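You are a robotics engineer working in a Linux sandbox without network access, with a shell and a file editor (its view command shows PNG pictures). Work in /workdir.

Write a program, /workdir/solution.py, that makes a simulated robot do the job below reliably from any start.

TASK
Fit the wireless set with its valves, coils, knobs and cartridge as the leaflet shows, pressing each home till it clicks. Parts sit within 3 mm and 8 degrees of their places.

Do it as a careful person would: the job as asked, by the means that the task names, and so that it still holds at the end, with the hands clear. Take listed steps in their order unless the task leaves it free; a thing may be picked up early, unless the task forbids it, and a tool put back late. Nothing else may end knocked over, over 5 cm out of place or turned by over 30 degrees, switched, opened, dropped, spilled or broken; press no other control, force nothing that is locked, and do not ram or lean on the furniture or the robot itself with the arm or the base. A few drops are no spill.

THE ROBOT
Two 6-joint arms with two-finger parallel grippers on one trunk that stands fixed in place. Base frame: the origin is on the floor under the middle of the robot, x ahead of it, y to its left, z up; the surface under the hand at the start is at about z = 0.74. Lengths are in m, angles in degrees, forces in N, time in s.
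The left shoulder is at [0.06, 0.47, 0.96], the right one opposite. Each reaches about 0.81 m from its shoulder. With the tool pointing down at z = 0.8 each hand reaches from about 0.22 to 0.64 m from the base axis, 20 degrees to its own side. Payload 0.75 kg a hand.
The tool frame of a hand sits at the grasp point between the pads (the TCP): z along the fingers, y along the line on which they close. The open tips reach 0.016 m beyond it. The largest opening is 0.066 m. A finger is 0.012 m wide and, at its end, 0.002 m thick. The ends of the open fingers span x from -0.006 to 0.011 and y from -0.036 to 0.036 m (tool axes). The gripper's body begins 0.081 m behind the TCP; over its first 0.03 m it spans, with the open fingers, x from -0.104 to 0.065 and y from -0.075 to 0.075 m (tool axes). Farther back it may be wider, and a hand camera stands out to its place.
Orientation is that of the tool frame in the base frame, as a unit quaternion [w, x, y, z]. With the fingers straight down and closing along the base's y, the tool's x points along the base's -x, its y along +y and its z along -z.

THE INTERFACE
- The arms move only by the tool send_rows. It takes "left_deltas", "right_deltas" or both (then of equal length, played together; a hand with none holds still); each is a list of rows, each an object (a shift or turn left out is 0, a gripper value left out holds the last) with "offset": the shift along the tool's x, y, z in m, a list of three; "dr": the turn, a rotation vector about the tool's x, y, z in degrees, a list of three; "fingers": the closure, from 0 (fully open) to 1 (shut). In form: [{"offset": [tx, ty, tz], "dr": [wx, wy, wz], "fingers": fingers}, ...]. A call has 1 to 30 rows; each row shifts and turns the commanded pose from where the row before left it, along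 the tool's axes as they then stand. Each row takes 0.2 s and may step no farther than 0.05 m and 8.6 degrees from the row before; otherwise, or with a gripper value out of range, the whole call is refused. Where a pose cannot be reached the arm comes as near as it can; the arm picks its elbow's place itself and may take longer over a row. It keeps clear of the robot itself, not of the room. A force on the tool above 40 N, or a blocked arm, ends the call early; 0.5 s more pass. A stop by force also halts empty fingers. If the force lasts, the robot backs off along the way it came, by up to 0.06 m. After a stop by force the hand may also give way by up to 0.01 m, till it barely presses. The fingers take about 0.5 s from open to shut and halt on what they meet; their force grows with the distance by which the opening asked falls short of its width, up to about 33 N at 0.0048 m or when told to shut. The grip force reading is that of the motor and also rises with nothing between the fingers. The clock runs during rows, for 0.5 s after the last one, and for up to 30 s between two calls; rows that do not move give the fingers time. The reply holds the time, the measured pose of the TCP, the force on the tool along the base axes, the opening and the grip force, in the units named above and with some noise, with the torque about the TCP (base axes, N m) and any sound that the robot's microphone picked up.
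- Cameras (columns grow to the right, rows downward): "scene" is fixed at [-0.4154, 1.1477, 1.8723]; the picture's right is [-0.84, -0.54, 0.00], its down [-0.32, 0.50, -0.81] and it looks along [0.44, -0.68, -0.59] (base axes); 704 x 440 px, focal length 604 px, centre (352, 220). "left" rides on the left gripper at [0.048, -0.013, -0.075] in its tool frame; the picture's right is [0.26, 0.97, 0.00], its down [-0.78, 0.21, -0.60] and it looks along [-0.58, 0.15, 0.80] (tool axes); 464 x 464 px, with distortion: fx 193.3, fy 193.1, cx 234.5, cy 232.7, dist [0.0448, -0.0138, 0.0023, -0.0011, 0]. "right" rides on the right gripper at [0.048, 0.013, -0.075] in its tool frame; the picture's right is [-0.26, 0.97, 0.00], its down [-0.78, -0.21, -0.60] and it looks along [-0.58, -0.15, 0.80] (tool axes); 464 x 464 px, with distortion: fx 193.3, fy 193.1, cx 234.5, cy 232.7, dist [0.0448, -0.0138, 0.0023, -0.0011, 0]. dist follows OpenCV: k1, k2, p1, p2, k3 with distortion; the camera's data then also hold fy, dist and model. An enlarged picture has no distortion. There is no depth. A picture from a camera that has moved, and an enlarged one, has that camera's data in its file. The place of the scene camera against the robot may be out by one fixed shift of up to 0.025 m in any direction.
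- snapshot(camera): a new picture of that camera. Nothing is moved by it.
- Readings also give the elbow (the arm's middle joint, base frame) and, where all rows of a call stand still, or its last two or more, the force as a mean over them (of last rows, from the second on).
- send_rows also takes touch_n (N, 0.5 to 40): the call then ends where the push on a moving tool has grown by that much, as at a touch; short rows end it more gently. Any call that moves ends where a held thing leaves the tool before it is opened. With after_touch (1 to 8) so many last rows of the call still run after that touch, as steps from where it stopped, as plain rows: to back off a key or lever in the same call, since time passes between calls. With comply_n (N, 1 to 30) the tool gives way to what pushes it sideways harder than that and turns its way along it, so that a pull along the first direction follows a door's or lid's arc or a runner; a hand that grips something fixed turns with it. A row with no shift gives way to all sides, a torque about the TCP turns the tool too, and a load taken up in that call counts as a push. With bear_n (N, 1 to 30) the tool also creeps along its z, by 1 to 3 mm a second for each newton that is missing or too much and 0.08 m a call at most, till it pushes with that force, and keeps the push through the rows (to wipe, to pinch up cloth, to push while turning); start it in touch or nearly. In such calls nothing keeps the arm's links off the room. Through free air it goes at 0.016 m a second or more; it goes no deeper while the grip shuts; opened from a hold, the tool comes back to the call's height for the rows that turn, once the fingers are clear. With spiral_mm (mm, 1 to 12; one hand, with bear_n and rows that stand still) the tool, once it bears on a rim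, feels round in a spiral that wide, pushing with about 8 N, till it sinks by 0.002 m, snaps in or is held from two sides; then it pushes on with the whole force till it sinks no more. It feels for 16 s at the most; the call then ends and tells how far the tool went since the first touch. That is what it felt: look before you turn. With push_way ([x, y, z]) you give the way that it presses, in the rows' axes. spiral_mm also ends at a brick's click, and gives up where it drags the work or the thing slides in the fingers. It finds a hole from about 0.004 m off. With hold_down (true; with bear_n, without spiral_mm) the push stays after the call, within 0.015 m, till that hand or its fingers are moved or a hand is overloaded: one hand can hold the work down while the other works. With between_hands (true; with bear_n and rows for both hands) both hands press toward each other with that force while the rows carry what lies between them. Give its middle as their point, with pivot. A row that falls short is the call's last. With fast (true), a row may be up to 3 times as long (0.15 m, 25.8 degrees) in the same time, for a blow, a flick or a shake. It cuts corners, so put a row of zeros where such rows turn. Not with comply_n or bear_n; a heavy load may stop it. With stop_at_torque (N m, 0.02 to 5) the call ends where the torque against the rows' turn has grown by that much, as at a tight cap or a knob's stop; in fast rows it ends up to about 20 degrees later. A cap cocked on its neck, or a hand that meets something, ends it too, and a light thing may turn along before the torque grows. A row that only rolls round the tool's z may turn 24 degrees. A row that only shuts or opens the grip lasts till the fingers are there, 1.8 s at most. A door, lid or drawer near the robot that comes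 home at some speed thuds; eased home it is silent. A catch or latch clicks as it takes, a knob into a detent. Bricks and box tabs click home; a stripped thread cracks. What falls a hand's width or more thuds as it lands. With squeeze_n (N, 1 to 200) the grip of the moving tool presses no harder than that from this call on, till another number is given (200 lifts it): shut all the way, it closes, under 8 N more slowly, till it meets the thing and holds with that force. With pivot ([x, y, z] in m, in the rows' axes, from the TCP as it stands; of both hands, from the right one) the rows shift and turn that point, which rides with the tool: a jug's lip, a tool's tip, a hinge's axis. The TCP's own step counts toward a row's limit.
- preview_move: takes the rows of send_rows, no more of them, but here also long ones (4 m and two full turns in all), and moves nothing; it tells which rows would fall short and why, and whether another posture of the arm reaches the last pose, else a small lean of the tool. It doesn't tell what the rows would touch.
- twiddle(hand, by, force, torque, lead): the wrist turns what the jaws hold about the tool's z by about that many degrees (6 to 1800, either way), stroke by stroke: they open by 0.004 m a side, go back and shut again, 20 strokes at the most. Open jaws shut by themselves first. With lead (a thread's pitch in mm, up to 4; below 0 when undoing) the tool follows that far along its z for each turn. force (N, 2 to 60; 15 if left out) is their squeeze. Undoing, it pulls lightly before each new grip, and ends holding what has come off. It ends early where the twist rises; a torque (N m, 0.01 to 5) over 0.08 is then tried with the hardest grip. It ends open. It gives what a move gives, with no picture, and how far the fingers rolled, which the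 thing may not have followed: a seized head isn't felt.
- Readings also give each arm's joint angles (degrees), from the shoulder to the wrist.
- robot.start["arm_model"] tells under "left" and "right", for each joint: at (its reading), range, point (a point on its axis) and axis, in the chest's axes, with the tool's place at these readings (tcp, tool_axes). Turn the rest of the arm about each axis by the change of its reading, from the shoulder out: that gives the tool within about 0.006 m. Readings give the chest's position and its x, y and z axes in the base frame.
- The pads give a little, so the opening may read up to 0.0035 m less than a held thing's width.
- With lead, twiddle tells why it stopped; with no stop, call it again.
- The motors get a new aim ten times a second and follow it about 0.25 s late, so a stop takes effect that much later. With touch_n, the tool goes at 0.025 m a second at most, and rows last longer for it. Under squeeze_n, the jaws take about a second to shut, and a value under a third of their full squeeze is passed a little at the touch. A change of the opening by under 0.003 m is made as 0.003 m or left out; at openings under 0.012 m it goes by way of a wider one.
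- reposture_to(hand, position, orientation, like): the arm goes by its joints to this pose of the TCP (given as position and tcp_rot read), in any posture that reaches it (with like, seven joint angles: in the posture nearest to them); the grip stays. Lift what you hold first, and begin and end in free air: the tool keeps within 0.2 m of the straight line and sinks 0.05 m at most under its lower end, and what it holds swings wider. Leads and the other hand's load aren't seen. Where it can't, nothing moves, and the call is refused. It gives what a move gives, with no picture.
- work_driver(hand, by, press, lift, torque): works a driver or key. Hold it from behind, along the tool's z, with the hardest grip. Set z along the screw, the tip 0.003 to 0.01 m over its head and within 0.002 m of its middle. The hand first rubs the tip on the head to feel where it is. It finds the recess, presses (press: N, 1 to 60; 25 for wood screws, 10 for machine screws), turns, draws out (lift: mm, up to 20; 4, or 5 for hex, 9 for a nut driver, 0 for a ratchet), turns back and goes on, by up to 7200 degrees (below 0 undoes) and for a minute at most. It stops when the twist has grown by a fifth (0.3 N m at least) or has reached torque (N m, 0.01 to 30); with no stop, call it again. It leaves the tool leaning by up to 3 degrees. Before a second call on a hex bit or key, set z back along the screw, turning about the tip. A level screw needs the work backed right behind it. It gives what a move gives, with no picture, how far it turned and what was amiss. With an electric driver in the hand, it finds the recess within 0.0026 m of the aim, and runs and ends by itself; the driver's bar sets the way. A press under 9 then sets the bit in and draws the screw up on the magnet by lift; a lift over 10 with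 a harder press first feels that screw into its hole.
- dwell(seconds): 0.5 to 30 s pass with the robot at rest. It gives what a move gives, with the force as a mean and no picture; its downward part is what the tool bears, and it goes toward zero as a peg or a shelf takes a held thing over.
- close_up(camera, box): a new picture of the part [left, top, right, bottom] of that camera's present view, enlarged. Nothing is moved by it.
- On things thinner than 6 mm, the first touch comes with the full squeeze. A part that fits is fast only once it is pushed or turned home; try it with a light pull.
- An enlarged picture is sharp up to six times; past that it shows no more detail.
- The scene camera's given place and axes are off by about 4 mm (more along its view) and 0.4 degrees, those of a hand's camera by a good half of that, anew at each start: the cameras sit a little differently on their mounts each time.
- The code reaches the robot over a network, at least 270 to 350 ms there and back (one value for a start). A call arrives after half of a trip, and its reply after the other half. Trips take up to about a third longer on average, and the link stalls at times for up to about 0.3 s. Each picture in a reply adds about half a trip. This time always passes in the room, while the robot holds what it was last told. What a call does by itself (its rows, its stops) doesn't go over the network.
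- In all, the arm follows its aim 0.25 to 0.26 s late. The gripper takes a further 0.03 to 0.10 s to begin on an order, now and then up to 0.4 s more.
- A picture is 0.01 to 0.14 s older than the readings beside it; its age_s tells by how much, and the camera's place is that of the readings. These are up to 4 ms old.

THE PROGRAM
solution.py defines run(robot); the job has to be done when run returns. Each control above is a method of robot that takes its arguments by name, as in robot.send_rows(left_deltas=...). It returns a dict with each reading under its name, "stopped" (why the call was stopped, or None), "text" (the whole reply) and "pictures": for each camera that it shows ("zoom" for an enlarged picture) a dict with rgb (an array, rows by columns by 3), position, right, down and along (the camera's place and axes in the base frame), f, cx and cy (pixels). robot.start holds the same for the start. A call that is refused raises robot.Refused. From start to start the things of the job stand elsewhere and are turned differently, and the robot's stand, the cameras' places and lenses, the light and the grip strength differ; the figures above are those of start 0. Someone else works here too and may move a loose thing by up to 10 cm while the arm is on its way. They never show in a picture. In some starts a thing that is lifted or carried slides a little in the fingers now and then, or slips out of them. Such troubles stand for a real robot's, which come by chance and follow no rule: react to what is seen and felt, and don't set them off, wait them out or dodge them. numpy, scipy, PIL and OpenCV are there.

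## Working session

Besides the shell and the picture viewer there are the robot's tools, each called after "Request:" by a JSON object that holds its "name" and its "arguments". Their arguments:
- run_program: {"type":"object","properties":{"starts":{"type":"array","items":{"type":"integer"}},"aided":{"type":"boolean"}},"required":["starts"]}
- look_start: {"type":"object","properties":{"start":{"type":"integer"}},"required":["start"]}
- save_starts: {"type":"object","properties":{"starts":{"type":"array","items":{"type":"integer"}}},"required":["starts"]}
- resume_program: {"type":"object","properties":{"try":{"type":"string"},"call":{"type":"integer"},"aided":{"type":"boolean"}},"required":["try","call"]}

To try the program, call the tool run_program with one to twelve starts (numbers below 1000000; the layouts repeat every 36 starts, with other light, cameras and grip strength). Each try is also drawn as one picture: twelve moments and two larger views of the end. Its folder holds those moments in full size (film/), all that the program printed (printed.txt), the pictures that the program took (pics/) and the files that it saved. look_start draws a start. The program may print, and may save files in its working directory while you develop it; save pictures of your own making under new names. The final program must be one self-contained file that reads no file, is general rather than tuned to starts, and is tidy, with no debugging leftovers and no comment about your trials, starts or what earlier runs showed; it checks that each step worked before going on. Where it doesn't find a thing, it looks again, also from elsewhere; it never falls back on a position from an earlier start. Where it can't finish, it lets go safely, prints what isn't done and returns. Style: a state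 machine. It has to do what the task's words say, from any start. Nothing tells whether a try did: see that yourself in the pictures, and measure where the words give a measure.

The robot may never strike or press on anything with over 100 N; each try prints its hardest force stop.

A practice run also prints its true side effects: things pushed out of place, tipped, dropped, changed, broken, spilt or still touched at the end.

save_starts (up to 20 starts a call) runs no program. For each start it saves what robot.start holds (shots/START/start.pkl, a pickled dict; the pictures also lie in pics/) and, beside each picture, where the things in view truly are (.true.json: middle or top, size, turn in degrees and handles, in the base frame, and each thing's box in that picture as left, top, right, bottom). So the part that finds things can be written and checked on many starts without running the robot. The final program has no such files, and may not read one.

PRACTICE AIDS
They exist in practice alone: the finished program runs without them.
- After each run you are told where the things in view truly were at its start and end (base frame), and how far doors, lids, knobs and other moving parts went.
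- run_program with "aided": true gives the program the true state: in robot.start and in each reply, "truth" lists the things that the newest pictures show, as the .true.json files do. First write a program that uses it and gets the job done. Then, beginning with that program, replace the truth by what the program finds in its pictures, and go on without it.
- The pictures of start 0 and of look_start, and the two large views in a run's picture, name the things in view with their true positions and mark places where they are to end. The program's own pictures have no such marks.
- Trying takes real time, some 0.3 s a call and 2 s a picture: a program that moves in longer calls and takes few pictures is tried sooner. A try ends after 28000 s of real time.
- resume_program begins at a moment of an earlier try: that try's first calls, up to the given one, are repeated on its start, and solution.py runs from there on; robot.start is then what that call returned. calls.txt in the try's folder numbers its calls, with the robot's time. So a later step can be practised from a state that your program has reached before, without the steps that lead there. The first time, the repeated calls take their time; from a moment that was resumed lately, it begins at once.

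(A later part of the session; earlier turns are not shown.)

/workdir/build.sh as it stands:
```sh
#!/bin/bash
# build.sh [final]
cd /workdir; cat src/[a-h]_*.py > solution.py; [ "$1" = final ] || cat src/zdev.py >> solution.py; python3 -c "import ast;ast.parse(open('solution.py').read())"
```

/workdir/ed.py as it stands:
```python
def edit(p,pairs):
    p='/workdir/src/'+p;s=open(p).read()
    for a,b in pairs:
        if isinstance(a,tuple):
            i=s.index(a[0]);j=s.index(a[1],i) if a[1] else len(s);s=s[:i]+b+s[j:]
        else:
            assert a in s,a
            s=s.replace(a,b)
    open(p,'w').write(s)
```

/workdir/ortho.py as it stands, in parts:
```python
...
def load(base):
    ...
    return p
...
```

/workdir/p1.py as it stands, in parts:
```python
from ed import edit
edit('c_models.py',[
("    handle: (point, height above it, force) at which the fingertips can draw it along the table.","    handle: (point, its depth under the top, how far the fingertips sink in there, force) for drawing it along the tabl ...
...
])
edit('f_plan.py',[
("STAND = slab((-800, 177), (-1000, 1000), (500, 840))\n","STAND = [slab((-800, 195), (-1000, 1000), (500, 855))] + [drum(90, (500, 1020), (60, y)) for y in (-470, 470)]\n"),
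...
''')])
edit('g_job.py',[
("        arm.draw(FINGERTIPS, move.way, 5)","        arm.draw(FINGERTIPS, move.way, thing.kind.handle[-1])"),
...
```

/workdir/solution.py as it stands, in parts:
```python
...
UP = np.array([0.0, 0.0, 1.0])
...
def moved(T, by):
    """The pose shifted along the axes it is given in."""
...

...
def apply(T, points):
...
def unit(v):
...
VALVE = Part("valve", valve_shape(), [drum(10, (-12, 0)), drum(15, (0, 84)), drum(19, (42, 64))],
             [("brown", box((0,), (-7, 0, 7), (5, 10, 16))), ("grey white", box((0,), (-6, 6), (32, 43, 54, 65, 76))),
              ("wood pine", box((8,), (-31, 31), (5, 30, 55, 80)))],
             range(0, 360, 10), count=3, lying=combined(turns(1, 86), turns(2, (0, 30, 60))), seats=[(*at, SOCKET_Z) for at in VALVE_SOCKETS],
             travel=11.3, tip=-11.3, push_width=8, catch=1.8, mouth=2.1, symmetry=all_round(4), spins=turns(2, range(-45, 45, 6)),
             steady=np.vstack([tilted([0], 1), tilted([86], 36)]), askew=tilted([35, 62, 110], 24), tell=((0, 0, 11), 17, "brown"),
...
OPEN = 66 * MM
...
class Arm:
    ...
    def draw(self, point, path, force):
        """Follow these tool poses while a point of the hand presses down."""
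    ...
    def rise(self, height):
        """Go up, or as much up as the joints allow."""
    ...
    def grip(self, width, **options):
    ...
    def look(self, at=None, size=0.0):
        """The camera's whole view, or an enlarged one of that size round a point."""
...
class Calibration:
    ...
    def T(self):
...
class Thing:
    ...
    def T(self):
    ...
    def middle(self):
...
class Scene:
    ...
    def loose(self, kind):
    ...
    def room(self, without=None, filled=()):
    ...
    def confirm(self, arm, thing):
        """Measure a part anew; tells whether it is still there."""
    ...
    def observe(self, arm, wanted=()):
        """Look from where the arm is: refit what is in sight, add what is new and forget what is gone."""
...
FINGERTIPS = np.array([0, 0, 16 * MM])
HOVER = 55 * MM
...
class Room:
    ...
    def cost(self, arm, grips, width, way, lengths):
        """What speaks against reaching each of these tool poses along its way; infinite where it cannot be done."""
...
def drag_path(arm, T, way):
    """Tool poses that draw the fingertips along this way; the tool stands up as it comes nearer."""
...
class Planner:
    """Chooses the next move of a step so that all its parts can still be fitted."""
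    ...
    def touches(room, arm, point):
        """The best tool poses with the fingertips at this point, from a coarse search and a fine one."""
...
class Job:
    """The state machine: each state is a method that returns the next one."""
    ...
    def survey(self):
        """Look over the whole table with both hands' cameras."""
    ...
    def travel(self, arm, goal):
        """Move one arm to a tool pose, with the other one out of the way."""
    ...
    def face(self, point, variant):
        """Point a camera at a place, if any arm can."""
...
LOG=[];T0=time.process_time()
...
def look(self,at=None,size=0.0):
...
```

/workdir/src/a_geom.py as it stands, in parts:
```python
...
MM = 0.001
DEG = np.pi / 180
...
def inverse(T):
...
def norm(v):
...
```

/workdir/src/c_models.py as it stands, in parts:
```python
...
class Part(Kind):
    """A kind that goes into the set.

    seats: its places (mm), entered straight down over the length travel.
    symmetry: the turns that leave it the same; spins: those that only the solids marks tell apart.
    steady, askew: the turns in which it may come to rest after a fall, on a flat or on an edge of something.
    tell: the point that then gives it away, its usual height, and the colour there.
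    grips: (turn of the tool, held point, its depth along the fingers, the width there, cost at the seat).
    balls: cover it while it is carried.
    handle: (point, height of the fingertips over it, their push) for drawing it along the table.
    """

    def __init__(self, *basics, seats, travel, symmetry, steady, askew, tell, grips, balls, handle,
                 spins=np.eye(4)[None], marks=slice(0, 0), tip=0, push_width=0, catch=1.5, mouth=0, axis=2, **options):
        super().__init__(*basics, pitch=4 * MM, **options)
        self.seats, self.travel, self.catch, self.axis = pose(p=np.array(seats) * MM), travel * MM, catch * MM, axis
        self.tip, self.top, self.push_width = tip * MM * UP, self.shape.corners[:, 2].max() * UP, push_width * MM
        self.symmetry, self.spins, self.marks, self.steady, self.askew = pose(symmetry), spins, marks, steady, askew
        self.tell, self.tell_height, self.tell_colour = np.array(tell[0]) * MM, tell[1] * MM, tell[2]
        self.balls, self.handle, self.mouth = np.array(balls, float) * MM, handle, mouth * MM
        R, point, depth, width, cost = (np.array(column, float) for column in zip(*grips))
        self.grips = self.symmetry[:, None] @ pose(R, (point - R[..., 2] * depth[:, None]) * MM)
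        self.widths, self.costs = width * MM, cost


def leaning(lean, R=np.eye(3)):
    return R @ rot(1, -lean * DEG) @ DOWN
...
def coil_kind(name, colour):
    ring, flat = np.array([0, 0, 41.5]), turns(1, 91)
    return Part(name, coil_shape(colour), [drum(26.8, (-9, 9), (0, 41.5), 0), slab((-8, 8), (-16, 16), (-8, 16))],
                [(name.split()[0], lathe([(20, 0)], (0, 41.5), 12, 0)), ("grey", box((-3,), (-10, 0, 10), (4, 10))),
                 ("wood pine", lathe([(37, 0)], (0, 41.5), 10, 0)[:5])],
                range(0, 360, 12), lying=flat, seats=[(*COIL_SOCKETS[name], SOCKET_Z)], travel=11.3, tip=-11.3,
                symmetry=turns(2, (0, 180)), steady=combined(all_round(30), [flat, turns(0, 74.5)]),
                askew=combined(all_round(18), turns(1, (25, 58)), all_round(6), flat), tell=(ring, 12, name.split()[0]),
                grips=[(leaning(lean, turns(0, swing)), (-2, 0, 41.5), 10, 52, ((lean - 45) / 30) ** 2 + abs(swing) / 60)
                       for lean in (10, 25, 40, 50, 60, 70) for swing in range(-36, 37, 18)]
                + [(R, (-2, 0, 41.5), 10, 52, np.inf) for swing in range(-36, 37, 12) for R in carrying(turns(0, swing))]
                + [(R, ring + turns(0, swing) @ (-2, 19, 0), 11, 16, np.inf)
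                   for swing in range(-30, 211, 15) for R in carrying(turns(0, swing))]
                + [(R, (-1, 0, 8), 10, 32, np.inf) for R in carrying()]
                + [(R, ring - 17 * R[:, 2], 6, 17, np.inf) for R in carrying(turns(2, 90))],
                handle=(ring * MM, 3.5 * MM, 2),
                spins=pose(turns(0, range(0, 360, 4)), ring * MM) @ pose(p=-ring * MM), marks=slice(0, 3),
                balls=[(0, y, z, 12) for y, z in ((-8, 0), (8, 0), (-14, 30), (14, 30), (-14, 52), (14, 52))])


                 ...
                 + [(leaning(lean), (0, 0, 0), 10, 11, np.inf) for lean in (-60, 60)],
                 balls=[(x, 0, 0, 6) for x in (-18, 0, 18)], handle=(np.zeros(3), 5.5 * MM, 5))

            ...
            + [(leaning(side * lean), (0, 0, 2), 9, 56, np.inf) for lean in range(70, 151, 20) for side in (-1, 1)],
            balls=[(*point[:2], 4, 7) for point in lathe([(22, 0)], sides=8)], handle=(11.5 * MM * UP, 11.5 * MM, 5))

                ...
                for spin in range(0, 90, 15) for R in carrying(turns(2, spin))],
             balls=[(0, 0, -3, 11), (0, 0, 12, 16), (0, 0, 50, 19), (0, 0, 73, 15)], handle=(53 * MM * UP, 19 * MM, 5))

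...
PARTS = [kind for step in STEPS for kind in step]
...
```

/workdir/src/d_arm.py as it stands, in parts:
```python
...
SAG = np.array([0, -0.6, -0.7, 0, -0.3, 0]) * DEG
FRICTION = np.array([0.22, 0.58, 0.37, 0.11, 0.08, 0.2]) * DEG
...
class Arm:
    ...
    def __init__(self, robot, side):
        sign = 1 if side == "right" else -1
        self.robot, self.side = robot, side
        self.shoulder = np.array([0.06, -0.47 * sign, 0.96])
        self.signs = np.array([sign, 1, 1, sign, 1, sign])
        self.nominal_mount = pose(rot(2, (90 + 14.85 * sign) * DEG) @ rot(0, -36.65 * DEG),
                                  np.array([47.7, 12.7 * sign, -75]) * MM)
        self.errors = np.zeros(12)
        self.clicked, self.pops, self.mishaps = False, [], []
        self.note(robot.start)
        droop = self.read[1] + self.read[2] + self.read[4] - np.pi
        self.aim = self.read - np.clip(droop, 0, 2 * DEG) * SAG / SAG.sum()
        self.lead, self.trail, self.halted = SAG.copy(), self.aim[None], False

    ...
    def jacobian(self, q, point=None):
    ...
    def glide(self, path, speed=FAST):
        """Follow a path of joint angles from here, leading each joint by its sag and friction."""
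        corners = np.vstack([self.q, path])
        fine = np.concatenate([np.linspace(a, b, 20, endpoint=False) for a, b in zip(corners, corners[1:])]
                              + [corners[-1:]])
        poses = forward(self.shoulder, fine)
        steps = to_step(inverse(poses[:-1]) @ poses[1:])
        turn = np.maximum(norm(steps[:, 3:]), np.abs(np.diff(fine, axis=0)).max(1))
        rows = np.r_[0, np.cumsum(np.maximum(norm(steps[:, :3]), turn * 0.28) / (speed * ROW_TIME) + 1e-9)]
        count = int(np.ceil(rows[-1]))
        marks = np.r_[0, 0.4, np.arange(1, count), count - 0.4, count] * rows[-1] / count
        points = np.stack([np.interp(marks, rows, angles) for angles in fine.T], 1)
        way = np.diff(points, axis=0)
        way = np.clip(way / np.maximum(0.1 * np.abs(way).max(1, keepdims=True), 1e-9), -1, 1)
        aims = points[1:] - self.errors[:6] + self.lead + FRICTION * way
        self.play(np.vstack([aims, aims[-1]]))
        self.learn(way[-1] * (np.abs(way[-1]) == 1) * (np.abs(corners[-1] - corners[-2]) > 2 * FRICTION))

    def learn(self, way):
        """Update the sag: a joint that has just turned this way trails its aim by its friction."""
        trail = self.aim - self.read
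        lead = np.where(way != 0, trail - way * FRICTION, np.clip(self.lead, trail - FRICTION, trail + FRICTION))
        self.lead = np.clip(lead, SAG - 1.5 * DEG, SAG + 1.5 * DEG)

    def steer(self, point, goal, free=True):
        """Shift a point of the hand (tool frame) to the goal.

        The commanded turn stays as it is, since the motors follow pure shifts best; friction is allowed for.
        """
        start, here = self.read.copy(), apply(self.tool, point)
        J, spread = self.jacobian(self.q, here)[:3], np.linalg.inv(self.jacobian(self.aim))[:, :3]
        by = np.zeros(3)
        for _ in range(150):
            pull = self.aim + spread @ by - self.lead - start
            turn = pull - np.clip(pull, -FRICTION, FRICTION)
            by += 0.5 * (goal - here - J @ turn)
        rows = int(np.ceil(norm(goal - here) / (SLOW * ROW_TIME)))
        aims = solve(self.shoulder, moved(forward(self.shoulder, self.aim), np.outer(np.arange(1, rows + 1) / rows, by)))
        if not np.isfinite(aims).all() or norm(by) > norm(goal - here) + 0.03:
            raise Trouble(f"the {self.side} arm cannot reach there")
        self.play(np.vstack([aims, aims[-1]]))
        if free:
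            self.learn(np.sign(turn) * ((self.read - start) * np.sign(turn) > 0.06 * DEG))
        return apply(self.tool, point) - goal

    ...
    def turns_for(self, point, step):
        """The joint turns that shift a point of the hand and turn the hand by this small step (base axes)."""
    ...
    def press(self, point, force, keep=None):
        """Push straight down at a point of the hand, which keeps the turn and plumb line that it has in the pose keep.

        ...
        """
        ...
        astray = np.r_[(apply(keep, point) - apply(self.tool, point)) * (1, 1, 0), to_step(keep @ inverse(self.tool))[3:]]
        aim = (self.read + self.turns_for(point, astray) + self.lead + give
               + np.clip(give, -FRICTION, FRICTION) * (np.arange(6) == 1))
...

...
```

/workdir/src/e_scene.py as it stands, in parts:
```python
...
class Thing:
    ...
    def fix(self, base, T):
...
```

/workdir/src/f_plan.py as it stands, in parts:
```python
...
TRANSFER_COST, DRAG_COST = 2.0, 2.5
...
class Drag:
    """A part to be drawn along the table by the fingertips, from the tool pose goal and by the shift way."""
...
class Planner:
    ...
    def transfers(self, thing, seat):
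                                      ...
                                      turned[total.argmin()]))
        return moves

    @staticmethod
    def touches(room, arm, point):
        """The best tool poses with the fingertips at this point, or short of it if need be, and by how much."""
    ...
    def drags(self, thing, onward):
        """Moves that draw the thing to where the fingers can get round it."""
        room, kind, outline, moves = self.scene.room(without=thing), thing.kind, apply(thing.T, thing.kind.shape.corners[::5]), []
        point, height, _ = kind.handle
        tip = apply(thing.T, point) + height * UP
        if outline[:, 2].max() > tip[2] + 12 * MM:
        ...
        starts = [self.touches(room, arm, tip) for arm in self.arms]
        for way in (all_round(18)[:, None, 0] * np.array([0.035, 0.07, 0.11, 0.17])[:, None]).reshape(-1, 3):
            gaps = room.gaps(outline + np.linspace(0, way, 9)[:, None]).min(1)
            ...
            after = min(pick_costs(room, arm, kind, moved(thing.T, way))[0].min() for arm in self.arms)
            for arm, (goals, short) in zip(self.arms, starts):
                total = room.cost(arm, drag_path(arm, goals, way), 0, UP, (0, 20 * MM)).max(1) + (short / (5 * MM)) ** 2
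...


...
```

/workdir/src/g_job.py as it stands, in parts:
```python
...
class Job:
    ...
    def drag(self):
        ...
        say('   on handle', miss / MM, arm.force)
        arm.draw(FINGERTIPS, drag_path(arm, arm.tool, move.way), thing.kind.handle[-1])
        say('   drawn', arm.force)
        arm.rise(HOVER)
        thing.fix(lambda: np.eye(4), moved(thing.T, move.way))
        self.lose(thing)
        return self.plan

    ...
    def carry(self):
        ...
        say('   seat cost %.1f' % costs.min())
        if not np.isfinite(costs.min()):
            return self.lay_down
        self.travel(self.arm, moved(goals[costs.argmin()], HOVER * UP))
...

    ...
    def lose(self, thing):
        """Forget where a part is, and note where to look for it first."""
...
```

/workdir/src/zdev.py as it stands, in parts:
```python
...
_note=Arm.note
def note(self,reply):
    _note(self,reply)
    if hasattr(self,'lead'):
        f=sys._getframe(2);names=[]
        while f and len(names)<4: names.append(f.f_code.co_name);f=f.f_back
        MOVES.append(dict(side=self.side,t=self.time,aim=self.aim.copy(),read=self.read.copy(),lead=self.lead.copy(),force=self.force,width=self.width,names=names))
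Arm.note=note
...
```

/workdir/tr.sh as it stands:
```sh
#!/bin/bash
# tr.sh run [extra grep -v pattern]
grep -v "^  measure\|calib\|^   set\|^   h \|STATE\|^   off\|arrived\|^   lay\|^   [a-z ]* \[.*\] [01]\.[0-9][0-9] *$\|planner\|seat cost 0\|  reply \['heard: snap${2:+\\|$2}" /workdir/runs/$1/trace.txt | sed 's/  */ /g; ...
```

```bash
cd /workdir && ./tr.sh 036_start15 "press [0-9]\|^   lay" | awk '/MOVE valve/{n++} n==4' | head -60
```

```text
MOVE valve right 0.0 [423.4 -458.7 756.8] 
 grip right 0.0 opening 56 tilt 37 True
at grip [0.2 0.4 0.6 0.6 0.4 1.2] [1. 0.1 3.4]
width 34.8 38.0
held 405 [-14.1 -0.5 7.4 -2.9 -39.9 0.6] merit 0.59
held 406 [-0.6 -0.3 1. -0.9 -0.2 -0.1] merit 0.60
 respun 0.27 11 [0.1 0. -0.4 -0.2 0.3 15.2] (0.14285714285714285, 14)
 ENTRY valve 1 [1.4 -0.9 2.2] aside [1.7 -2. ] [2. -3.1] bias [0. 0. 0.]
 respun 0.13 15 [0. -0.1 -0.1 -0.3 0. -2.9] (0.13333333333333333, 15)
 ENTRY valve 2 [-0.3 0.9 3.3] aside [-0.3 -1. ] [-0.3 -2.3] bias [-0.2 0.7 1.3]
 PRESSED height 13.4 tilt 0.5 slid 0.2 False
 respun 0.14 14 [-0.1 -0. 0.1 0. 0.4 3.3] (0.13333333333333333, 15)
 ENTRY valve 3 [-0.4 2.1 2.7] aside [-0.3 0.5] [-0.2 -0.7] bias [-0.1 1.4 2.5]
held 435 [2.6 1.2 1.7 -0.7 -10.7 -0.2] merit 0.54
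 PRESSED height 8.3 tilt 9.1 slid 3.3 False
 PRESSED height 9.7 tilt 6.9 slid 2.8 False
 respun 1.00 6 [-0.9 -0.1 1.8 -0.3 1.7 8.8] (0.8333333333333334, 6)
 respun 1.00 6 [-0.8 0.1 1.5 -0.4 1.3 -39. ] (0.4444444444444444, 9)
 respun 0.20 10 [0. 0. -0.3 -0.7 1.2 21.1] (0.3076923076923077, 13)
 ENTRY valve 4 [-0.3 2. 3.8] aside [-0.7 0.2] [-1. -0.8] bias [-0.1 1.5 2.6]
 respun 0.08 12 [0.6 0.2 -0.2 0.4 -0.1 15.1] (0.0, 8)
 PRESSED height 12.4 tilt 4.3 slid 0.6 False
 respun 0.11 9 [-0.1 0. 0.1 -0.1 0.3 -8.5] (0.38461538461538464, 13)
 ENTRY valve 5 [0.5 3.4 3.2] aside [0.5 1.6] [0.5 0.5] bias [0.2 1.7 3.3]
 PRESSED height 10.9 tilt 2.4 slid 0.2 False
 respun 0.21 14 [-0. -0.1 0. -0.4 -0.1 -2.6] (0.3333333333333333, 15)
 ENTRY valve 6 [-1. 2.1 4. ] aside [-1. -0.1] [-1. -1.3] bias [0.1 1.7 3.3]
held 466 [0.8 0.3 1.7 0.3 -7.2 0.4] merit 0.61
 PRESSED height 8.7 tilt 5.8 slid 1.9 False
 PRESSED height 9.9 tilt 6.5 slid 1.6 False
 respun 0.67 3 [-0.9 -0.1 2.2 -0.6 2.2 -3.3] (1.0, 4)
 ENTRY valve 7 [-1. 0.8 3.5] aside [-1. -0.9] [-1. -2.] bias [0.1 1.7 3.3]
 PRESSED height 11.4 tilt 2.2 slid 0.3 False
 ENTRY valve 8 [1.5 2.4 3.1] aside [1.6 0.8] [1.6 -0.2] bias [0. 1.8 3.4]
 PRESSED height 10.8 tilt 2.4 slid 0.3 False
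 ENTRY valve 9 [-2.2 0.5 3.3] aside [-2.1 -1.3] [-2.1 -2.5] bias [-0. 1.6 3.2]
 ENTRY valve 10 [-0.4 2.9 2.2] aside [-0.4 1.7] [-0.4 0.5] bias [-0. 1.7 3.3]
 PRESSED height 10.2 tilt 1.3 slid 0.7 False
 respun 0.14 14 [0. -0. -0.1 -0.1 0.1 -3.3] (0.14285714285714285, 14)
 ENTRY valve 11 [-0.3 2.6 1.8] aside [-0.3 1.6] [-0.3 0.5] bias [-0. 1.4 2.7]
 PRESSED height 10.8 tilt 1.8 slid 0.4 False
 ENTRY valve 12 [-0.4 0.5 2.4] aside [-0.2 -0.9] [-0.1 -2.1] bias [0. 1.2 2.1]
 PRESSED height 11.9 tilt 1.2 slid 0.2 False
held 523 [2.2 0.6 0.4 1. -4.1 -0. ] merit 0.56
 loosely 0.72
```

```bash
cd /workdir && python3 - <<'EOF'
from devlib import *
np.set_printoptions(precision=2)
M=pickle.load(open('runs/036_start15/moves.pkl','rb'))
import re
L=open('runs/036_start15/trace.txt').read().splitlines()
i=[k for k,l in enumerate(L) if 'held 282' in l][0]
t0=float([l for l in L[i:] if 'STATE' in l][0].split('t=')[1]);print(t0)
for m in [m for m in M if m['t']>t0-2][:26]: print('%.0f'%m['t'],m['side'][0],m['names'][2:4],'aim',m['aim']/DEG,'aim-read',(m['aim']-m['read'])/DEG,'lead',m['lead'][:3]/DEG)
EOF
```

```text
874.0
874 l ['travel', 'carry'] aim [ -53.86   47.13   54.77   64.92   37.82 -113.68] aim-read [-0.   -8.37  5.36  0.02 -0.7  -0.48] lead [ 0.4  -0.28  0.24]
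878 l ['straight', 'enter'] aim [ -53.65   55.15   49.7    65.     37.84 -113.61] aim-read [ 0.49 -2.86  0.43 -4.01 -0.23  5.29] lead [ 0.4  -0.93  0.66]
881 l ['enter', 'run'] aim [ -54.13   57.63   49.99   69.74   37.21 -120.3 ] aim-read [ 0.65 -1.44  2.41  1.14 -1.55 -1.5 ] lead [ 0.23 -0.93  0.66]
883 l ['enter', 'run'] aim [ -54.77   58.78   47.92   68.71   38.12 -119.24] aim-read [-0.25 -0.32 -0.08 -0.39 -0.08 -0.14] lead [ 0.22 -0.87  0.7 ]
885 l ['enter', 'run'] aim [ -54.15   58.09   49.68   69.92   37.18 -120.53] aim-read [ 0.37 -1.44  1.57 -0.57 -0.52  0.37] lead [ 0.16 -0.87  0.8 ]
887 l ['enter', 'run'] aim [ -54.15   58.98   50.2    71.69   36.72 -122.74] aim-read [ 0.27 -0.58  2.04  1.18 -0.86 -1.84] lead [ 0.16 -1.13  0.8 ]
888 l ['enter', 'run'] aim [ -54.02   59.02   50.     71.48   36.65 -122.43] aim-read [ 0.2  -0.65  1.44  0.37 -0.53 -0.83] lead [ 0.19 -1.12  0.8 ]
890 l ['enter', 'run'] aim [ -53.84   59.2    50.17   71.92   36.38 -122.9 ] aim-read [ 0.38 -0.67  1.56  1.22 -0.83 -1.4 ] lead [ 0.19 -1.12  0.8 ]
893 l ['ease_off', 'lift_off'] aim [ -54.03   59.76   49.8    71.8    36.34 -123.1 ] aim-read [ 0.19 -0.15  1.38  0.61 -0.97 -1.3 ] lead [ 0.19 -1.12  0.8 ]
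895 l ['ease_off', 'lift_off'] aim [ -54.04   58.75   49.41   71.78   36.36 -123.  ] aim-read [-0.11 -0.84  2.92  5.57 -1.74 -7.2 ] lead [ 0.19 -1.12  0.8 ]
898 l ['enter', 'run'] aim [ -53.69   57.03   47.68   67.4    37.25 -117.41] aim-read [ 1.15 -2.1   1.33  0.88 -1.7  -1.11] lead [ 0.03 -1.98  0.8 ]
899 l ['enter', 'run'] aim [ -54.96   56.57   48.34   67.92   38.31 -118.47] aim-read [-0.46 -2.27  0.75  0.31  0.14 -0.97] lead [ 0.1  -1.98  0.8 ]
902 l ['enter', 'run'] aim [ -54.17   56.39   49.5    68.94   37.24 -119.51] aim-read [ 0.22 -2.37  0.99 -0.85 -0.09  0.89] lead [ 0.11 -1.87  0.8 ]
903 l ['enter', 'run'] aim [ -54.1    57.29   50.64   71.49   36.48 -122.66] aim-read [ 0.22 -1.48  1.37  0.38 -0.39 -0.76] lead [ 0.07 -1.87  0.8 ]
905 l ['enter', 'run'] aim [ -53.99   57.58   51.38   72.83   36.07 -124.28] aim-read [ 0.15 -1.21  1.75  0.91 -0.47 -1.48] lead [ 0.11 -1.77  0.8 ]
906 l ['enter', 'run'] aim [ -53.82   57.8    51.81   73.67   35.73 -125.24] aim-read [ 0.31 -1.    2.01  1.07 -0.47 -1.64] lead [ 0.11 -1.77  0.8 ]
910 l ['ease_off', 'lift_off'] aim [ -54.03   58.23   50.87   73.03   35.82 -124.29] aim-read [ 0.08 -0.57  0.99 -0.17 -0.16 -0.69] lead [ 0.11 -1.77  0.8 ]
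911 l ['ease_off', 'lift_off'] aim [ -54.02   57.02   50.6    74.1    35.47 -125.1 ] aim-read [ 0.1  -1.01  2.81  5.1  -1.81 -6.6 ] lead [ 0.11 -1.77  0.8 ]
914 l ['enter', 'run'] aim [ -54.29   55.65   48.46   69.56   36.81 -119.57] aim-read [ 0.33 -1.9  -2.85 -4.34  0.18  4.93] lead [ 0.05 -1.8   0.8 ]
916 l ['enter', 'run'] aim [ -54.89   55.16   53.14   75.05   36.08 -126.6 ] aim-read [-0.33 -2.27  1.06  0.34  0.19 -1.2 ] lead [-0.05 -1.81  0.8 ]
918 l ['enter', 'run'] aim [ -54.27   55.18   53.76   75.89   35.35 -127.4 ] aim-read [-0.02 -2.2   0.46 -1.91  0.25  1.6 ] lead [ 0.07 -1.81  0.8 ]
920 l ['enter', 'run'] aim [ -53.98   56.14   54.98   78.95   34.61 -131.01] aim-read [ 0.25 -1.26  1.34  0.24 -0.34 -0.91] lead [ 0.04 -1.81  0.8 ]
921 l ['enter', 'run'] aim [ -53.9    56.39   55.44   79.98   34.41 -132.22] aim-read [ 0.16 -1.    0.99 -0.01 -0.23 -0.62] lead [ 0.12 -1.58  0.8 ]
923 l ['enter', 'run'] aim [ -53.71   56.78   55.83   81.13   34.1  -133.52] aim-read [ 0.35 -0.64  1.21  1.23 -0.51 -1.32] lead [ 0.12 -1.58  0.8 ]
926 l ['ease_off', 'lift_off'] aim [ -53.94   57.02   55.69   80.78   34.11 -133.07] aim-read [ 0.1  -0.38  1.01  0.48 -0.56 -0.67] lead [ 0.12 -1.58  0.8 ]
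928 l ['ease_off', 'lift_off'] aim [ -53.94   55.84   55.42   81.06   34.14 -133.7 ] aim-read [-0.08  0.12  1.17  4.54 -0.52 -5.8 ] lead [ 0.12 -1.58  0.8 ]
```

```bash
cd /workdir && cat > mv.py <<'EOF'
from devlib import *
np.set_printoptions(precision=2)
M=pickle.load(open('runs/%s/moves.pkl'%sys.argv[1],'rb'));t0,n=float(sys.argv[2]),int(sys.argv[3])
for k,m in [(k,m) for k,m in enumerate(M) if m['t']>t0][:n]:
    x=[u for u in M[k+1:] if u['side']==m['side']][0]
    print('%.0f'%m['t'],m['side'][0],'/'.join(m['names'][1:3]),'read',m['read']/DEG,'aim-read',(x['aim']-m['read'])/DEG,'lead',x['lead'][:3]/DEG,m['force'].round())
EOF
python3 mv.py 036_start15 868 24
```

```text
872 l glide/travel read [ -53.8    47.18   54.79   64.8    38.4  -112.6 ] aim-read [-0.05 -0.05 -0.02  0.12 -0.58 -1.08] lead [ 0.4  -0.28  0.24] [-7. 10.  0.]
874 l glide/travel read [ -53.86   55.5    49.41   64.9    38.52 -113.2 ] aim-read [ 0.21 -0.35  0.29  0.1  -0.68 -0.41] lead [ 0.4  -0.93  0.66] [-8. 11.  1.]
878 l glide/straight read [ -54.14   58.01   49.27   69.     38.06 -118.9 ] aim-read [ 0.01 -0.37  0.72  0.74 -0.85 -1.4 ] lead [ 0.23 -0.93  0.66] [-6. 10.  2.]
881 l steer/enter read [ -54.78   59.07   47.59   68.6    38.76 -118.8 ] aim-read [ 0.   -0.29  0.33  0.11 -0.65 -0.44] lead [ 0.22 -0.87  0.7 ] [-9. 13.  2.]
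883 l steer/enter read [ -54.53   59.1    48.01   69.1    38.2  -119.1 ] aim-read [ 0.38 -1.01  1.68  0.83 -1.02 -1.43] lead [ 0.16 -0.87  0.8 ] [ 4. -7. -1.]
885 l steer/enter read [ -54.52   59.53   48.12   70.49   37.69 -120.9 ] aim-read [ 0.37 -0.55  2.08  1.2  -0.98 -1.84] lead [ 0.16 -1.13  0.8 ] [ 0. -2.  3.]
887 l steer/enter read [ -54.42   59.57   48.16   70.51   37.58 -120.9 ] aim-read [ 0.41 -0.54  1.84  0.97 -0.93 -1.53] lead [ 0.19 -1.12  0.8 ] [-1.  0.  0.]
888 l steer/enter read [ -54.21   59.67   48.56   71.11   37.18 -121.6 ] aim-read [ 0.37 -0.47  1.61  0.81 -0.8  -1.3 ] lead [ 0.19 -1.12  0.8 ] [ 1. -3.  2.]
890 l press/enter read [ -54.23   59.87   48.61   70.7    37.21 -121.5 ] aim-read [ 0.2  -0.12  1.19  1.11 -0.87 -1.6 ] lead [ 0.19 -1.12  0.8 ] [-6.  8.  4.]
893 l press/ease_off read [ -54.21   59.91   48.43   71.19   37.31 -121.8 ] aim-read [ 0.17 -1.16  0.98  0.59 -0.95 -1.2 ] lead [ 0.19 -1.12  0.8 ] [-1.  2. -0.]
895 l steer/ease_off read [ -53.94   59.59   46.49   66.21   38.1  -115.8 ] aim-read [ 0.25 -2.56  1.19  1.19 -0.86 -1.61] lead [ 0.03 -1.98  0.8 ] [-1. -0. -5.]
898 l steer/enter read [ -54.84   59.13   46.34   66.52   38.95 -116.3 ] aim-read [-0.12 -2.56  1.99  1.4  -0.64 -2.17] lead [ 0.1  -1.98  0.8 ] [  8. -12.  -5.]
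899 l steer/enter read [ -54.5    58.84   47.59   67.6    38.17 -117.5 ] aim-read [ 0.33 -2.45  1.91  1.34 -0.94 -2.01] lead [ 0.11 -1.87  0.8 ] [ 10. -15.  -5.]
902 l steer/enter read [ -54.39   58.76   48.51   69.8    37.33 -120.4 ] aim-read [ 0.29 -1.47  2.13  1.69 -0.84 -2.26] lead [ 0.07 -1.87  0.8 ] [ 6. -8. -2.]
903 l steer/enter read [ -54.32   58.78   49.26   71.11   36.88 -121.9 ] aim-read [ 0.33 -1.19  2.12  1.72 -0.81 -2.38] lead [ 0.11 -1.77  0.8 ] [ 4. -7.  0.]
905 l steer/enter read [ -54.14   58.8    49.63   71.91   36.54 -122.8 ] aim-read [ 0.32 -1.    2.17  1.75 -0.81 -2.44] lead [ 0.11 -1.77  0.8 ] [ 3. -5. -0.]
906 l press/enter read [ -54.13   58.8    49.8    72.6    36.2  -123.6 ] aim-read [ 0.1  -0.57  1.07  0.43 -0.37 -0.69] lead [ 0.11 -1.77  0.8 ] [-1.  1.  1.]
910 l press/ease_off read [ -54.11   58.8    49.88   73.2    35.99 -123.6 ] aim-read [ 0.09 -1.78  0.72  0.9  -0.52 -1.5 ] lead [ 0.11 -1.77  0.8 ] [ 0. -1. -3.]
911 l steer/ease_off read [ -54.12   58.03   47.79   69.     37.27 -118.5 ] aim-read [-0.17 -2.38  0.67  0.56 -0.46 -1.07] lead [ 0.05 -1.8   0.8 ] [ 0.  1. -5.]
914 l steer/enter read [ -54.62   57.55   51.31   73.9    36.63 -124.5 ] aim-read [-0.27 -2.39  1.83  1.15 -0.55 -2.1 ] lead [-0.05 -1.81  0.8 ] [  9. -13.  -5.]
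916 l steer/enter read [ -54.55   57.43   52.08   74.71   35.89 -125.4 ] aim-read [ 0.29 -2.25  1.68  1.19 -0.54 -2.  ] lead [ 0.07 -1.81  0.8 ] [  9. -14.  -6.]
918 l steer/enter read [ -54.24   57.38   53.3    77.8    35.1  -129.  ] aim-read [ 0.26 -1.24  1.69  1.15 -0.48 -2.01] lead [ 0.04 -1.81  0.8 ] [ 5. -6. -0.]
920 l steer/enter read [ -54.23   57.4    53.64   78.71   34.95 -130.1 ] aim-read [ 0.34 -1.    1.8   1.27 -0.55 -2.12] lead [ 0.12 -1.58  0.8 ] [ 2. -6. -0.]
921 l steer/enter read [ -54.06   57.4    54.45   79.99   34.64 -131.6 ] aim-read [ 0.35 -0.62  1.38  1.14 -0.54 -1.92] lead [ 0.12 -1.58  0.8 ] [ 3. -5.  0.]
```

```bash
cd /workdir && python3 - <<'EOF'
from devlib import *
np.set_printoptions(precision=1)
for run,side in (('036_start15','left'),('036_start15','right'),('036_start8','left')):
  M=[m for m in pickle.load(open(f'runs/{run}/moves.pkl','rb')) if m['side']==side];last=-99
  print(run,side)
  for m,x in zip(M,M[1:]):
    if m['names'][1:3]==['glide','travel'] and x['names'][1:3]!=['glide','travel'] and m['t']>last+(60 if side=='left' else 200):
        last=m['t'];print('  %.0f'%m['t'],m['read']/DEG,'aim-read',(x['aim']-m['read'])/DEG)
EOF
```

```text
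036_start15 left
  37 [-27.4 -11.  107.4  -2.   82.6 -27.3] aim-read [-0.3 -0.5 -0.1 -0.1 -0.3 -0.4]
  170 [-26.1  49.9  64.8   1.1  35.7  -6.6] aim-read [-0.2 -0.2 -1.3 -0.3 -0.5 -0. ]
  256 [-44.   17.5 115.8 -15.2  39.   60.7] aim-read [-0.3 -0.8 -0.2 -0.4 -0.4  0.4]
  332 [ -32.7   30.    95.2   -9.7   41.4 -151.8] aim-read [-0.1  0.3 -1.6 -0.1 -0.2 -0.2]
  411 [-43.6  21.8 111.7  15.   35.  -58.9] aim-read [ 0.1 -0.8 -0.7 -0.2 -0.2  0.2]
  473 [-31.1  41.8  78.6 -19.   82.7 -30.3] aim-read [-0.3  0.2 -1.6 -0.4  0.2 -0.6]
  534 [-56.7  29.3 108.8  49.   56.2  51.2] aim-read [ 0.1  0.4 -1.6 -0.1 -0.1  0.4]
  619 [-48.   63.   30.2  32.   38.3 -82.1] aim-read [ 0.4  1.9 -6.2 -1.3  1.6  1.6]
  730 [-15.9  49.6  60.1  -4.2  56.2   7.5] aim-read [ 0.4  0.4 -1.5 -0.4  0.6 -0.1]
  814 [ -30.8   38.1   66.3    8.7   85.6 -137.8] aim-read [-0.   0.3  0.1  0.  -0.4 -0.4]
  2026 [-45.8  30.2  66.5  -0.8  68.7  -0.7] aim-read [ 0.   0.3 -0.1 -0.4 -0.5  0.3]
036_start15 right
  111 [  53.3   53.9   40.1   -6.6   65.1 -125.2] aim-read [ 0.1  0.3 -2.5  0.1  0.3 -0.2]
  1000 [ -0.3  54.5  52.9  13.1  55.1 105. ] aim-read [-0.1  0.1 -1.6  0.   0.4  0.5]
  1236 [ 24.3  15.5 130.3 -64.3  42.4 -45.5] aim-read [-0.2  0.1 -1.2  0.8  0.2 -0.6]
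  1714 [31.9 42.7 82.8 38.3 93.2 53.6] aim-read [ 0.   0.6 -2.   0.8  0.2  0.2]
  1934 [ 72.9  20.7 101.7 -65.1  50.9 101.5] aim-read [ 0.2  0.2 -1.5 -0.4  0.2  0.3]
036_start8 left
  38 [-27.1 -10.3 106.7   2.5  82.4 -22.8] aim-read [-0.4 -0.5 -0.3 -0.1 -0.1 -0.2]
  160 [ -47.7   18.   130.7   72.    39.  -125.9] aim-read [-0.3  0.6 -0.1  1.5 -0.1 -1.5]
  239 [-63.8  53.1  48.9   6.3  38.4  -0.5] aim-read [ 0.   0.  -1.1 -0.2  0.  -0.4]
  323 [-51.1  31.8  78.8  -0.5  59.   18.3] aim-read [-0.   0.3 -1.2 -0.2  0.2  0.2]
  425 [ -34.4   61.3   40.2   -1.9   48.8 -167.9] aim-read [-0.1  0.5 -1.3  0.1 -0.4 -0.4]
  499 [-21.5  21.4 125.2 -74.4  35.5 -45.8] aim-read [ 0.3  0.5 -0.3  0.8 -0.2 -1.1]
  636 [-44.   44.3  45.6  -0.1  78.8  20.9] aim-read [ 0.   1.1 -2.9 -0.1  1.4 -0.1]
  701 [-25.3  40.   64.  -27.7  73.4  92.5] aim-read [-0.1  0.7 -1.6 -0.1  0.1  0.2]
  799 [-44.1  44.5  45.   -0.5  79.3  21.1] aim-read [-0.2  1.3 -2.8  0.3  1.1 -0.5]
  890 [-27.2  52.3  40.7 -26.6  89.4  99.4] aim-read [ 0.   1.2 -2.1  0.5  1.2 -0.4]
  970 [-20.6  40.3  84.2 -78.   71.9  95.9] aim-read [ 0.6  0.4 -0.8  0.7  0.  -0.8]
  1034 [-63.3  38.4  63.4   3.4  75.6 -28.5] aim-read [-0.1  0.5 -0.3 -0.1  0.2 -0.2]
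  1094 [-17.8 -14.9 128.8   2.7  64.2   3.2] aim-read [-0.4  0.6 -0.3  1.3  1.  -0.9]
  1155 [-13.5  66.4  48.5 -63.3  72.   43.4] aim-read [ 0.2 -0.1 -0.   0.8 -0.2 -0.1]
  1220 [-35.9  35.1  70.3   2.5  73.4  29.4] aim-read [-0.1  0.8 -0.3  0.8  0.4  0.1]
  1282 [-35.3  36.8  69.    2.6  73.6  30.2] aim-read [-0.1 -1.1  0.2  0.7  0.3 -0.7]
  1354 [-34.5  32.8  73.8   3.1  72.1   1. ] aim-read [-0.2  0.5 -0.3  0.8  0.2 -0.5]
  1429 [-28.8  53.9  39.  -36.5  84.1  16.2] aim-read [ 0.4 -0.2  0.8  0.4 -0.5  0.1]
  2060 [-53.9  36.7  53.7   3.9  88.1  -3.3] aim-read [ 0.1  1.  -1.1  0.1  0.6 -0.2]
```

```bash
cd /workdir && cat > p2.py <<'EOF'
from ed import edit
edit('d_arm.py',[
(("        droop = self.read[1]","    def note(self"),"""        self.aim = self.read + SAG
        self.trail, self.halted = self.aim[None], False

"""),
("aims = points[1:] - self.errors[:6] + self.lead + FRICTION * way","aims = points[1:] - self.errors[:6] + SAG + FRICTION * way"),
(("    def learn(self, way):","    def steer("),'''    def learn(self, way):
        """Correct the record of the aim: a joint that has just turned this way trails it by its sag and friction."""
        trail = self.aim - self.read - SAG
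        error = trail - np.where(way != 0, way * FRICTION, np.clip(trail, -FRICTION, FRICTION))
        self.aim = self.aim - error / max(1, norm(self.jacobian(self.aim)[:3] @ error) / (12 * MM))

'''),
("pull = self.aim + spread @ by - self.lead - start","pull = self.aim + spread @ by - SAG - start"),
("self.turns_for(point, astray) + self.lead + give","self.turns_for(point, astray) + SAG + give"),
])
edit('zdev.py',[("hasattr(self,'lead')","hasattr(self,'aim')"),("lead=self.lead.copy(),","lead=SAG,")])
edit('c_models.py',[("        self.widths, self.costs = width * MM, cost\n","""        self.widths, self.costs = width * MM, cost
        slants = np.arccos(R[np.isfinite(cost), axis, 2])
        self.slants = slants.min() - 9 * DEG, slants.max() + 7 * DEG
""")])
edit('g_job.py',[("        if not np.isfinite(costs.min()):\n            return self.lay_down",
"""        slant = np.arccos(inverse(thing.local)[thing.kind.axis, 2])
        if not np.isfinite(costs.min()) or not thing.kind.slants[0] < slant < thing.kind.slants[1]:
            return self.lay_down""")])
EOF
python3 p2.py; grep -n "lead" src/[a-h]_*.py | grep -v "leads\|lead by\|leading\|to lead"; python3 - <<'EOF'
from devlib import *
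for k in PARTS: print(k.name,np.array(k.slants)/DEG)
EOF
./tr.sh 036_start24 "press [0-9]\|^   lay" | awk '/MOVE valve/{n++} n>=1&&n<=5' | head -40;  grep -E "measure.*valve \[ ?3" runs/036_start24/trace.txt | head -20
```

```text
cartridge [ 56. 122.]
knob [121. 187.]
red coil [ 97.063 177.   ]
green coil [ 97.063 177.   ]
valve [101. 147.]
MOVE valve right 6.2 [663.8 -368.2 755.3] drag [17.5 -30.3 0. ]
 on handle [-0.5 -0.4 -0.2] [-9.7 -3.4 2.2]
 drawn [-7.5 -1.8 2.4]
MOVE valve right 5.2 [656.3 -373.9 757.7] drag [26.8 -22.5 0. ]
 on handle [0.8 1.7 2. ] [-7.6 1.6 4.5]
 drawn [-9.2 1.9 3.3]
MOVE valve right 5.2 [660.1 -372.1 757. ] drag [26.8 -22.5 0. ]
 on handle [-0.3 -1.4 -0.4] [-9. -0.6 2.9]
 drawn [-10.7 0.2 2.3]
MOVE valve right 5.1 [654.9 -374.7 758.1] drag [32.9 -12. 0. ]
 loosely 0.63
 on handle [0.1 0.2 0.4] [-8. 0.9 3.5]
 drawn [-9.6 0.9 1.5]
MOVE valve right 4.3 [668. -374.3 759.8] transfer
 grip right 4.8 opening 38 tilt 12 True
at grip [-0.3 -0.6 -0.2 -1.8 -0.4 -0.5] [-15.5 -2.9 2.9]
width 29.5 30.0
held 278 [0.2 -1.2 0.3 0.5 0.6 1.8] merit 0.59
held 279 [-0.3 0.2 0.7 0.2 -0.4 0.6] merit 0.56
  measure 47 valve [ 325.6 -410.5  755.5] merit 0.76 
  measure 48 valve [ 378.2 -349.6  760.1] merit 0.59 
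  measure 73 valve [ 324.  -411.9  759.5] merit 0.74 known
  measure 74 valve [ 377.6 -348.9  760.4] merit 0.44 known
  measure 290 valve [ 359.7 -341.8  756.2] merit 0.18 known
  measure 292 valve [ 361.4 -374.6  758.3] merit 0.05 known
  measure 326 valve [ 323.5 -409.9  759.6] merit 0.76 known
  measure 327 valve [ 379.2 -346.6  759.1] merit 0.40 known
  measure 328 valve [ 323.6 -409.7  759.8] merit 0.79 known
  measure 329 valve [ 322.3 -410.8  759. ] merit 0.82 known
  measure 367 valve [ 366.7 -349.4  760.1] merit 0.52 known
  measure 368 valve [ 368.7 -350.   764.3] merit 0.73 known
  measure 369 valve [ 370.2 -350.8  766.3] merit 0.76 known
```

```bash
cd /workdir && cat > src/x3.py <<'EOF'
def run(robot):
    job=Job(robot);job.survey();sc=job.scene
    def true(p):
        c=[(np.array(t['centre']),t['yaw']) for t in robot.snapshot(camera='scene')['truth'] if 'valve' in t['name'] and 'block' not in t['name']]
        c=min(c,key=lambda c:norm(c[0]-p));return (c[0]/MM).round(1),round(c[1])
    for back,force in ((0,5),(12,2),(12,5),(16,0)):
        thing=max(sc.loose(VALVE),key=lambda t:t.middle[0]-abs(t.middle[1]+.37));arm=job.arms[1]
        perp=unit(np.cross(thing.T[:3,2],UP));perp*=np.sign(perp[0])*(1 if thing.middle[0]<.69 else -1)
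        tip=lambda:apply(thing.T,53*MM*UP)+np.sqrt(19**2-back**2)*MM*UP-back*MM*perp
        goals,short=Planner.touches(sc.room(without=thing),arm,tip());room=sc.room(without=thing)
        goal=goals[room.cost(arm,drag_path(arm,goals,perp*.04),0,UP,(0,.02)).max(1).argmin()]
        job.travel(arm,moved(goal,HOVER*UP));arm.grip(OPEN/2);ok=sc.confirm(arm,thing);arm.grip(0)
        print('variant',back,force,ok,'seen',thing.middle/MM,'true',true(thing.middle),'perp',perp,'tilt %.0f'%(np.arccos(-goal[2,2])/DEG))
        for h in (25,12,5,0): miss=arm.steer(FINGERTIPS,tip()+h*MM*UP,free=h>4)
        print('  on',miss/MM,true(thing.middle));arm.look(apply(arm.tool,FINGERTIPS),.15)
        path=drag_path(arm,arm.tool,perp*.04)
        for k in range(1,5):
            arm.draw(FINGERTIPS,path[k:k+1],force);print('   ',k,(apply(arm.tool,FINGERTIPS)-tip())/MM,true(thing.middle));arm.look(apply(arm.tool,FINGERTIPS),.15)
        arm.rise(HOVER);print('  after',true(thing.middle));robot.dwell(seconds=5);c=true(thing.middle);print('  later',c)
        job.face(c[0]*MM,0);sc.things.remove(thing);sc.observe(job.arm)
    pickle.dump(LOG,open('views.pkl','wb'))
EOF
./build.sh; cat src/x3.py >> solution.py
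```

```text
(no output)
```

Request:
{"name": "run_program", "arguments": {"starts": [24], "aided": true}}

```text
start 24: the program ran to its end; ended at 293 s after 244 calls; force stops 0; side effects: none; picture: runs/037_start24/film.png
truly, at the start (base frame, m): wireless set middle [0.442, -0.029, 0.782], turned 88.0 degrees; radio valve middle [0.377, -0.347, 0.765], turned -178.0 degrees; radio valve middle [0.666, -0.362, 0.758], turned 1.0 degrees; radio valve middle [0.326, -0.408, 0.758], turned 156.0 degrees; red coil middle [0.392, 0.229, 0.749], turned 112.0 degrees; green coil middle [0.591, 0.323, 0.749], turned -8.0 degrees; tuning knob middle [0.254, 0.286, 0.751], turned 169.0 degrees; tuning knob middle [0.363, 0.375, 0.751], turned -83.0 degrees; yellow cartridge middle [0.284, -0.101, 0.746], turned 113.0 degrees; cartridge rest middle [0.395, -0.361, 0.746], turned -123.0 degrees; coil block middle [0.509, 0.286, 0.752], turned -79.0 degrees; valve block middle [0.6, -0.367, 0.752], turned -95.0 degrees
truly, at the end (base frame, m): wireless set middle [0.442, -0.029, 0.782], turned 88.0 degrees; radio valve middle [0.377, -0.347, 0.765], turned -178.0 degrees; radio valve middle [0.695, -0.354, 0.758], turned -44.0 degrees; radio valve middle [0.326, -0.408, 0.758], turned 156.0 degrees; red coil middle [0.392, 0.229, 0.749], turned 112.0 degrees; green coil middle [0.591, 0.323, 0.749], turned -8.0 degrees; tuning knob middle [0.254, 0.286, 0.751], turned 169.0 degrees; tuning knob middle [0.363, 0.375, 0.751], turned -83.0 degrees; yellow cartridge middle [0.284, -0.101, 0.746], turned 113.0 degrees; valve block middle [0.6, -0.367, 0.752], turned -95.0 degrees; cartridge rest middle [0.395, -0.361, 0.746], turned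 -123.0 degrees; leaflet middle [0.738, 0.034, 0.873], turned -82.0 degrees
variant 0 5 True seen [ 663.  -369.5  756.5] true (array([ 666., -362.,  758.]), 1) perp [ 1.  -0.1 -0. ] tilt 47
  on [ 1.4 -0.4  3.7] (array([ 667., -362.,  758.]), 1)
    1 [10.7 -1.   3.2] (array([ 671., -363.,  758.]), 0)
    2 [20.  -2.8  0.6] (array([ 675., -363.,  758.]), 0)
    3 [ 17.6  -4.5 -24.9] (array([ 688., -347.,  758.]), -64)
    4 [ 33.1  -4.9 -16.1] (array([ 688., -347.,  758.]), -64)
  after (array([ 688., -347.,  758.]), -64)
  later (array([ 688., -347.,  758.]), -64)
variant 12 2 True seen [ 684.8 -348.6  755.7] true (array([ 688., -347.,  758.]), -64) perp [ 0.7 -0.7 -0. ] tilt 47
  on [0.8 1.3 1.1] (array([ 688., -347.,  758.]), -64)
    1 [ 8.3 -2.8  2.5] (array([ 693., -349.,  758.]), -99)
    2 [ 15.6 -10.7   3.6] (array([ 697., -353.,  758.]), 147)
    3 [ 23.7 -21.2   3.7] (array([ 702., -357.,  757.]), 145)
    4 [ 29.5 -31.7   2.9] (array([ 703., -367.,  761.]), 133)
  after (array([ 690., -348.,  758.]), 141)
  later (array([ 690., -348.,  758.]), 141)
variant 12 5 True seen [ 685.6 -349.9  757. ] true (array([ 690., -348.,  758.]), 141) perp [ 0.6 -0.8 -0. ] tilt 47
  on [1.1 1.2 0.5] (array([ 690., -348.,  758.]), 140)
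    1 [ 4.7 -4.9 -6.6] (array([ 698., -353.,  758.]), 149)
    2 [  7.6 -19.6 -12.8] (array([ 705., -358.,  758.]), 167)
    3 [ 13.  -22.9 -11.9] (array([ 710., -360.,  757.]), 161)
    4 [ 17.6 -33.9 -12.9] (array([ 716., -362.,  758.]), 161)
  after (array([ 716., -362.,  758.]), 161)
  later (array([ 716., -362.,  758.]), 161)
variant 16 0 True seen [ 714.1 -364.1  759.4] true (array([ 716., -362.,  758.]), 161) perp [-0.9  0.4  0. ] tilt 35
  on [0.2 0.9 0.1] (array([ 717., -363.,  758.]), 161)
    1 [-8.4  2.7  1.9] (array([ 711., -362.,  758.]), 161)
    2 [-16.5   6.4   3.5] (array([ 707., -360.,  758.]), 162)
    3 [-26.8  14.1   4.8] (array([ 701., -357.,  758.]), 178)
    4 [-37.6  19.7   4.3] (array([ 695., -354.,  758.]), -44)
  after (array([ 695., -354.,  758.]), -44)
  later (array([ 695., -354.,  758.]), -44)
```

```bash
cd /workdir && cat > p2.py <<'EOF'
from ed import edit
edit('c_models.py',[
("    handle: (point, height of the fingertips over it, their push) for drawing it along the table.",
 "    handle: (point, height of the fingertips over it, their push, whether it rolls) for drawing it along the table."),
("handle=(ring * MM, 3.5 * MM, 2)","handle=(ring * MM, 3.5 * MM, 2, False)"),
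("handle=(np.zeros(3), 5.5 * MM, 5)","handle=(np.zeros(3), 5.5 * MM, 4, True)"),
("handle=(53 * MM * UP, 19 * MM, 5)","handle=(53 * MM * UP, 19 * MM, 3, True)"),
("handle=(11.5 * MM * UP, 11.5 * MM, 5)","handle=(11.5 * MM * UP, 11.5 * MM, 5, False)"),
])
edit('f_plan.py',[
("        point, height, _ = kind.handle\n        tip = apply(thing.T, point) + height * UP",
 "        point, height, _, rolls = kind.handle\n        tip, axis = apply(thing.T, point) + height * UP, unit(thing.T[:3, kind.axis] * (1, 1, 0))"),
("np.array([0.035, 0.07, 0.11, 0.17])[:, None]).reshape(-1, 3):","np.array([0.024 if rolls else 0.035, 0.07, 0.11, 0.17])[:, None]).reshape(-1, 3):"),
(("            for arm, (goals, short) in zip(self.arms, starts):","        return moves\n\n\ndef cheapest"),
"""            rolling = (way - axis * (axis @ way)) * rolls
            behind = -0.72 * height * rolling / norm(way)
            behind[2] = np.sqrt(height ** 2 - behind @ behind) - height
            for arm, (goals, short) in zip(self.arms, starts):
                goals = moved(goals, behind)
                costs = room.cost(arm, drag_path(arm, goals, way + rolling), 0, UP, (0, 20 * MM)).max(1)
                effort = DRAG_COST + (short / (5 * MM)) ** 2 + 8 * norm(way) + 40 * norm(way - 0.6 * rolling) * rolls
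                moves.append(Drag(effort + costs.min() + after + onward, thing, arm, goals[costs.argmin()], way + rolling))
"""),
('"""Moves that draw the thing to where the fingers can get round it."""','"""Moves that draw the thing to where the fingers can get round it; what rolls is taken from behind, with twice the stroke."""'),
])
edit('g_job.py',[("thing.kind.handle[-1])","thing.kind.handle[2])"),("        thing.fix(lambda: np.eye(4), moved(thing.T, move.way))\n        self.lose(thing)","        thing.fix(lambda: np.eye(4), moved(thing.T, 0.7 * move.way))\n        self.lose(thing)")])
EOF
python3 p2.py && ./build.sh && (timeout 280 python3 plantest.py 2 7 24 > /tmp/a.txt 2>&1 & timeout 280 python3 plantest.py 15 27 32 > /tmp/b.txt 2>&1; wait; cat /tmp/a.txt /tmp/b.txt)
```

```text
2 ~Gl35:6.1 25s
7 ~Vr48:5.1 37s
24 ~Vr47:5.4 68s
15 >Rl105:7.3 Rl59:5.3 31s
27 Vr40:4.3 37s
32 ~Kl70:5.5 >Vr105:5.7 65s
```

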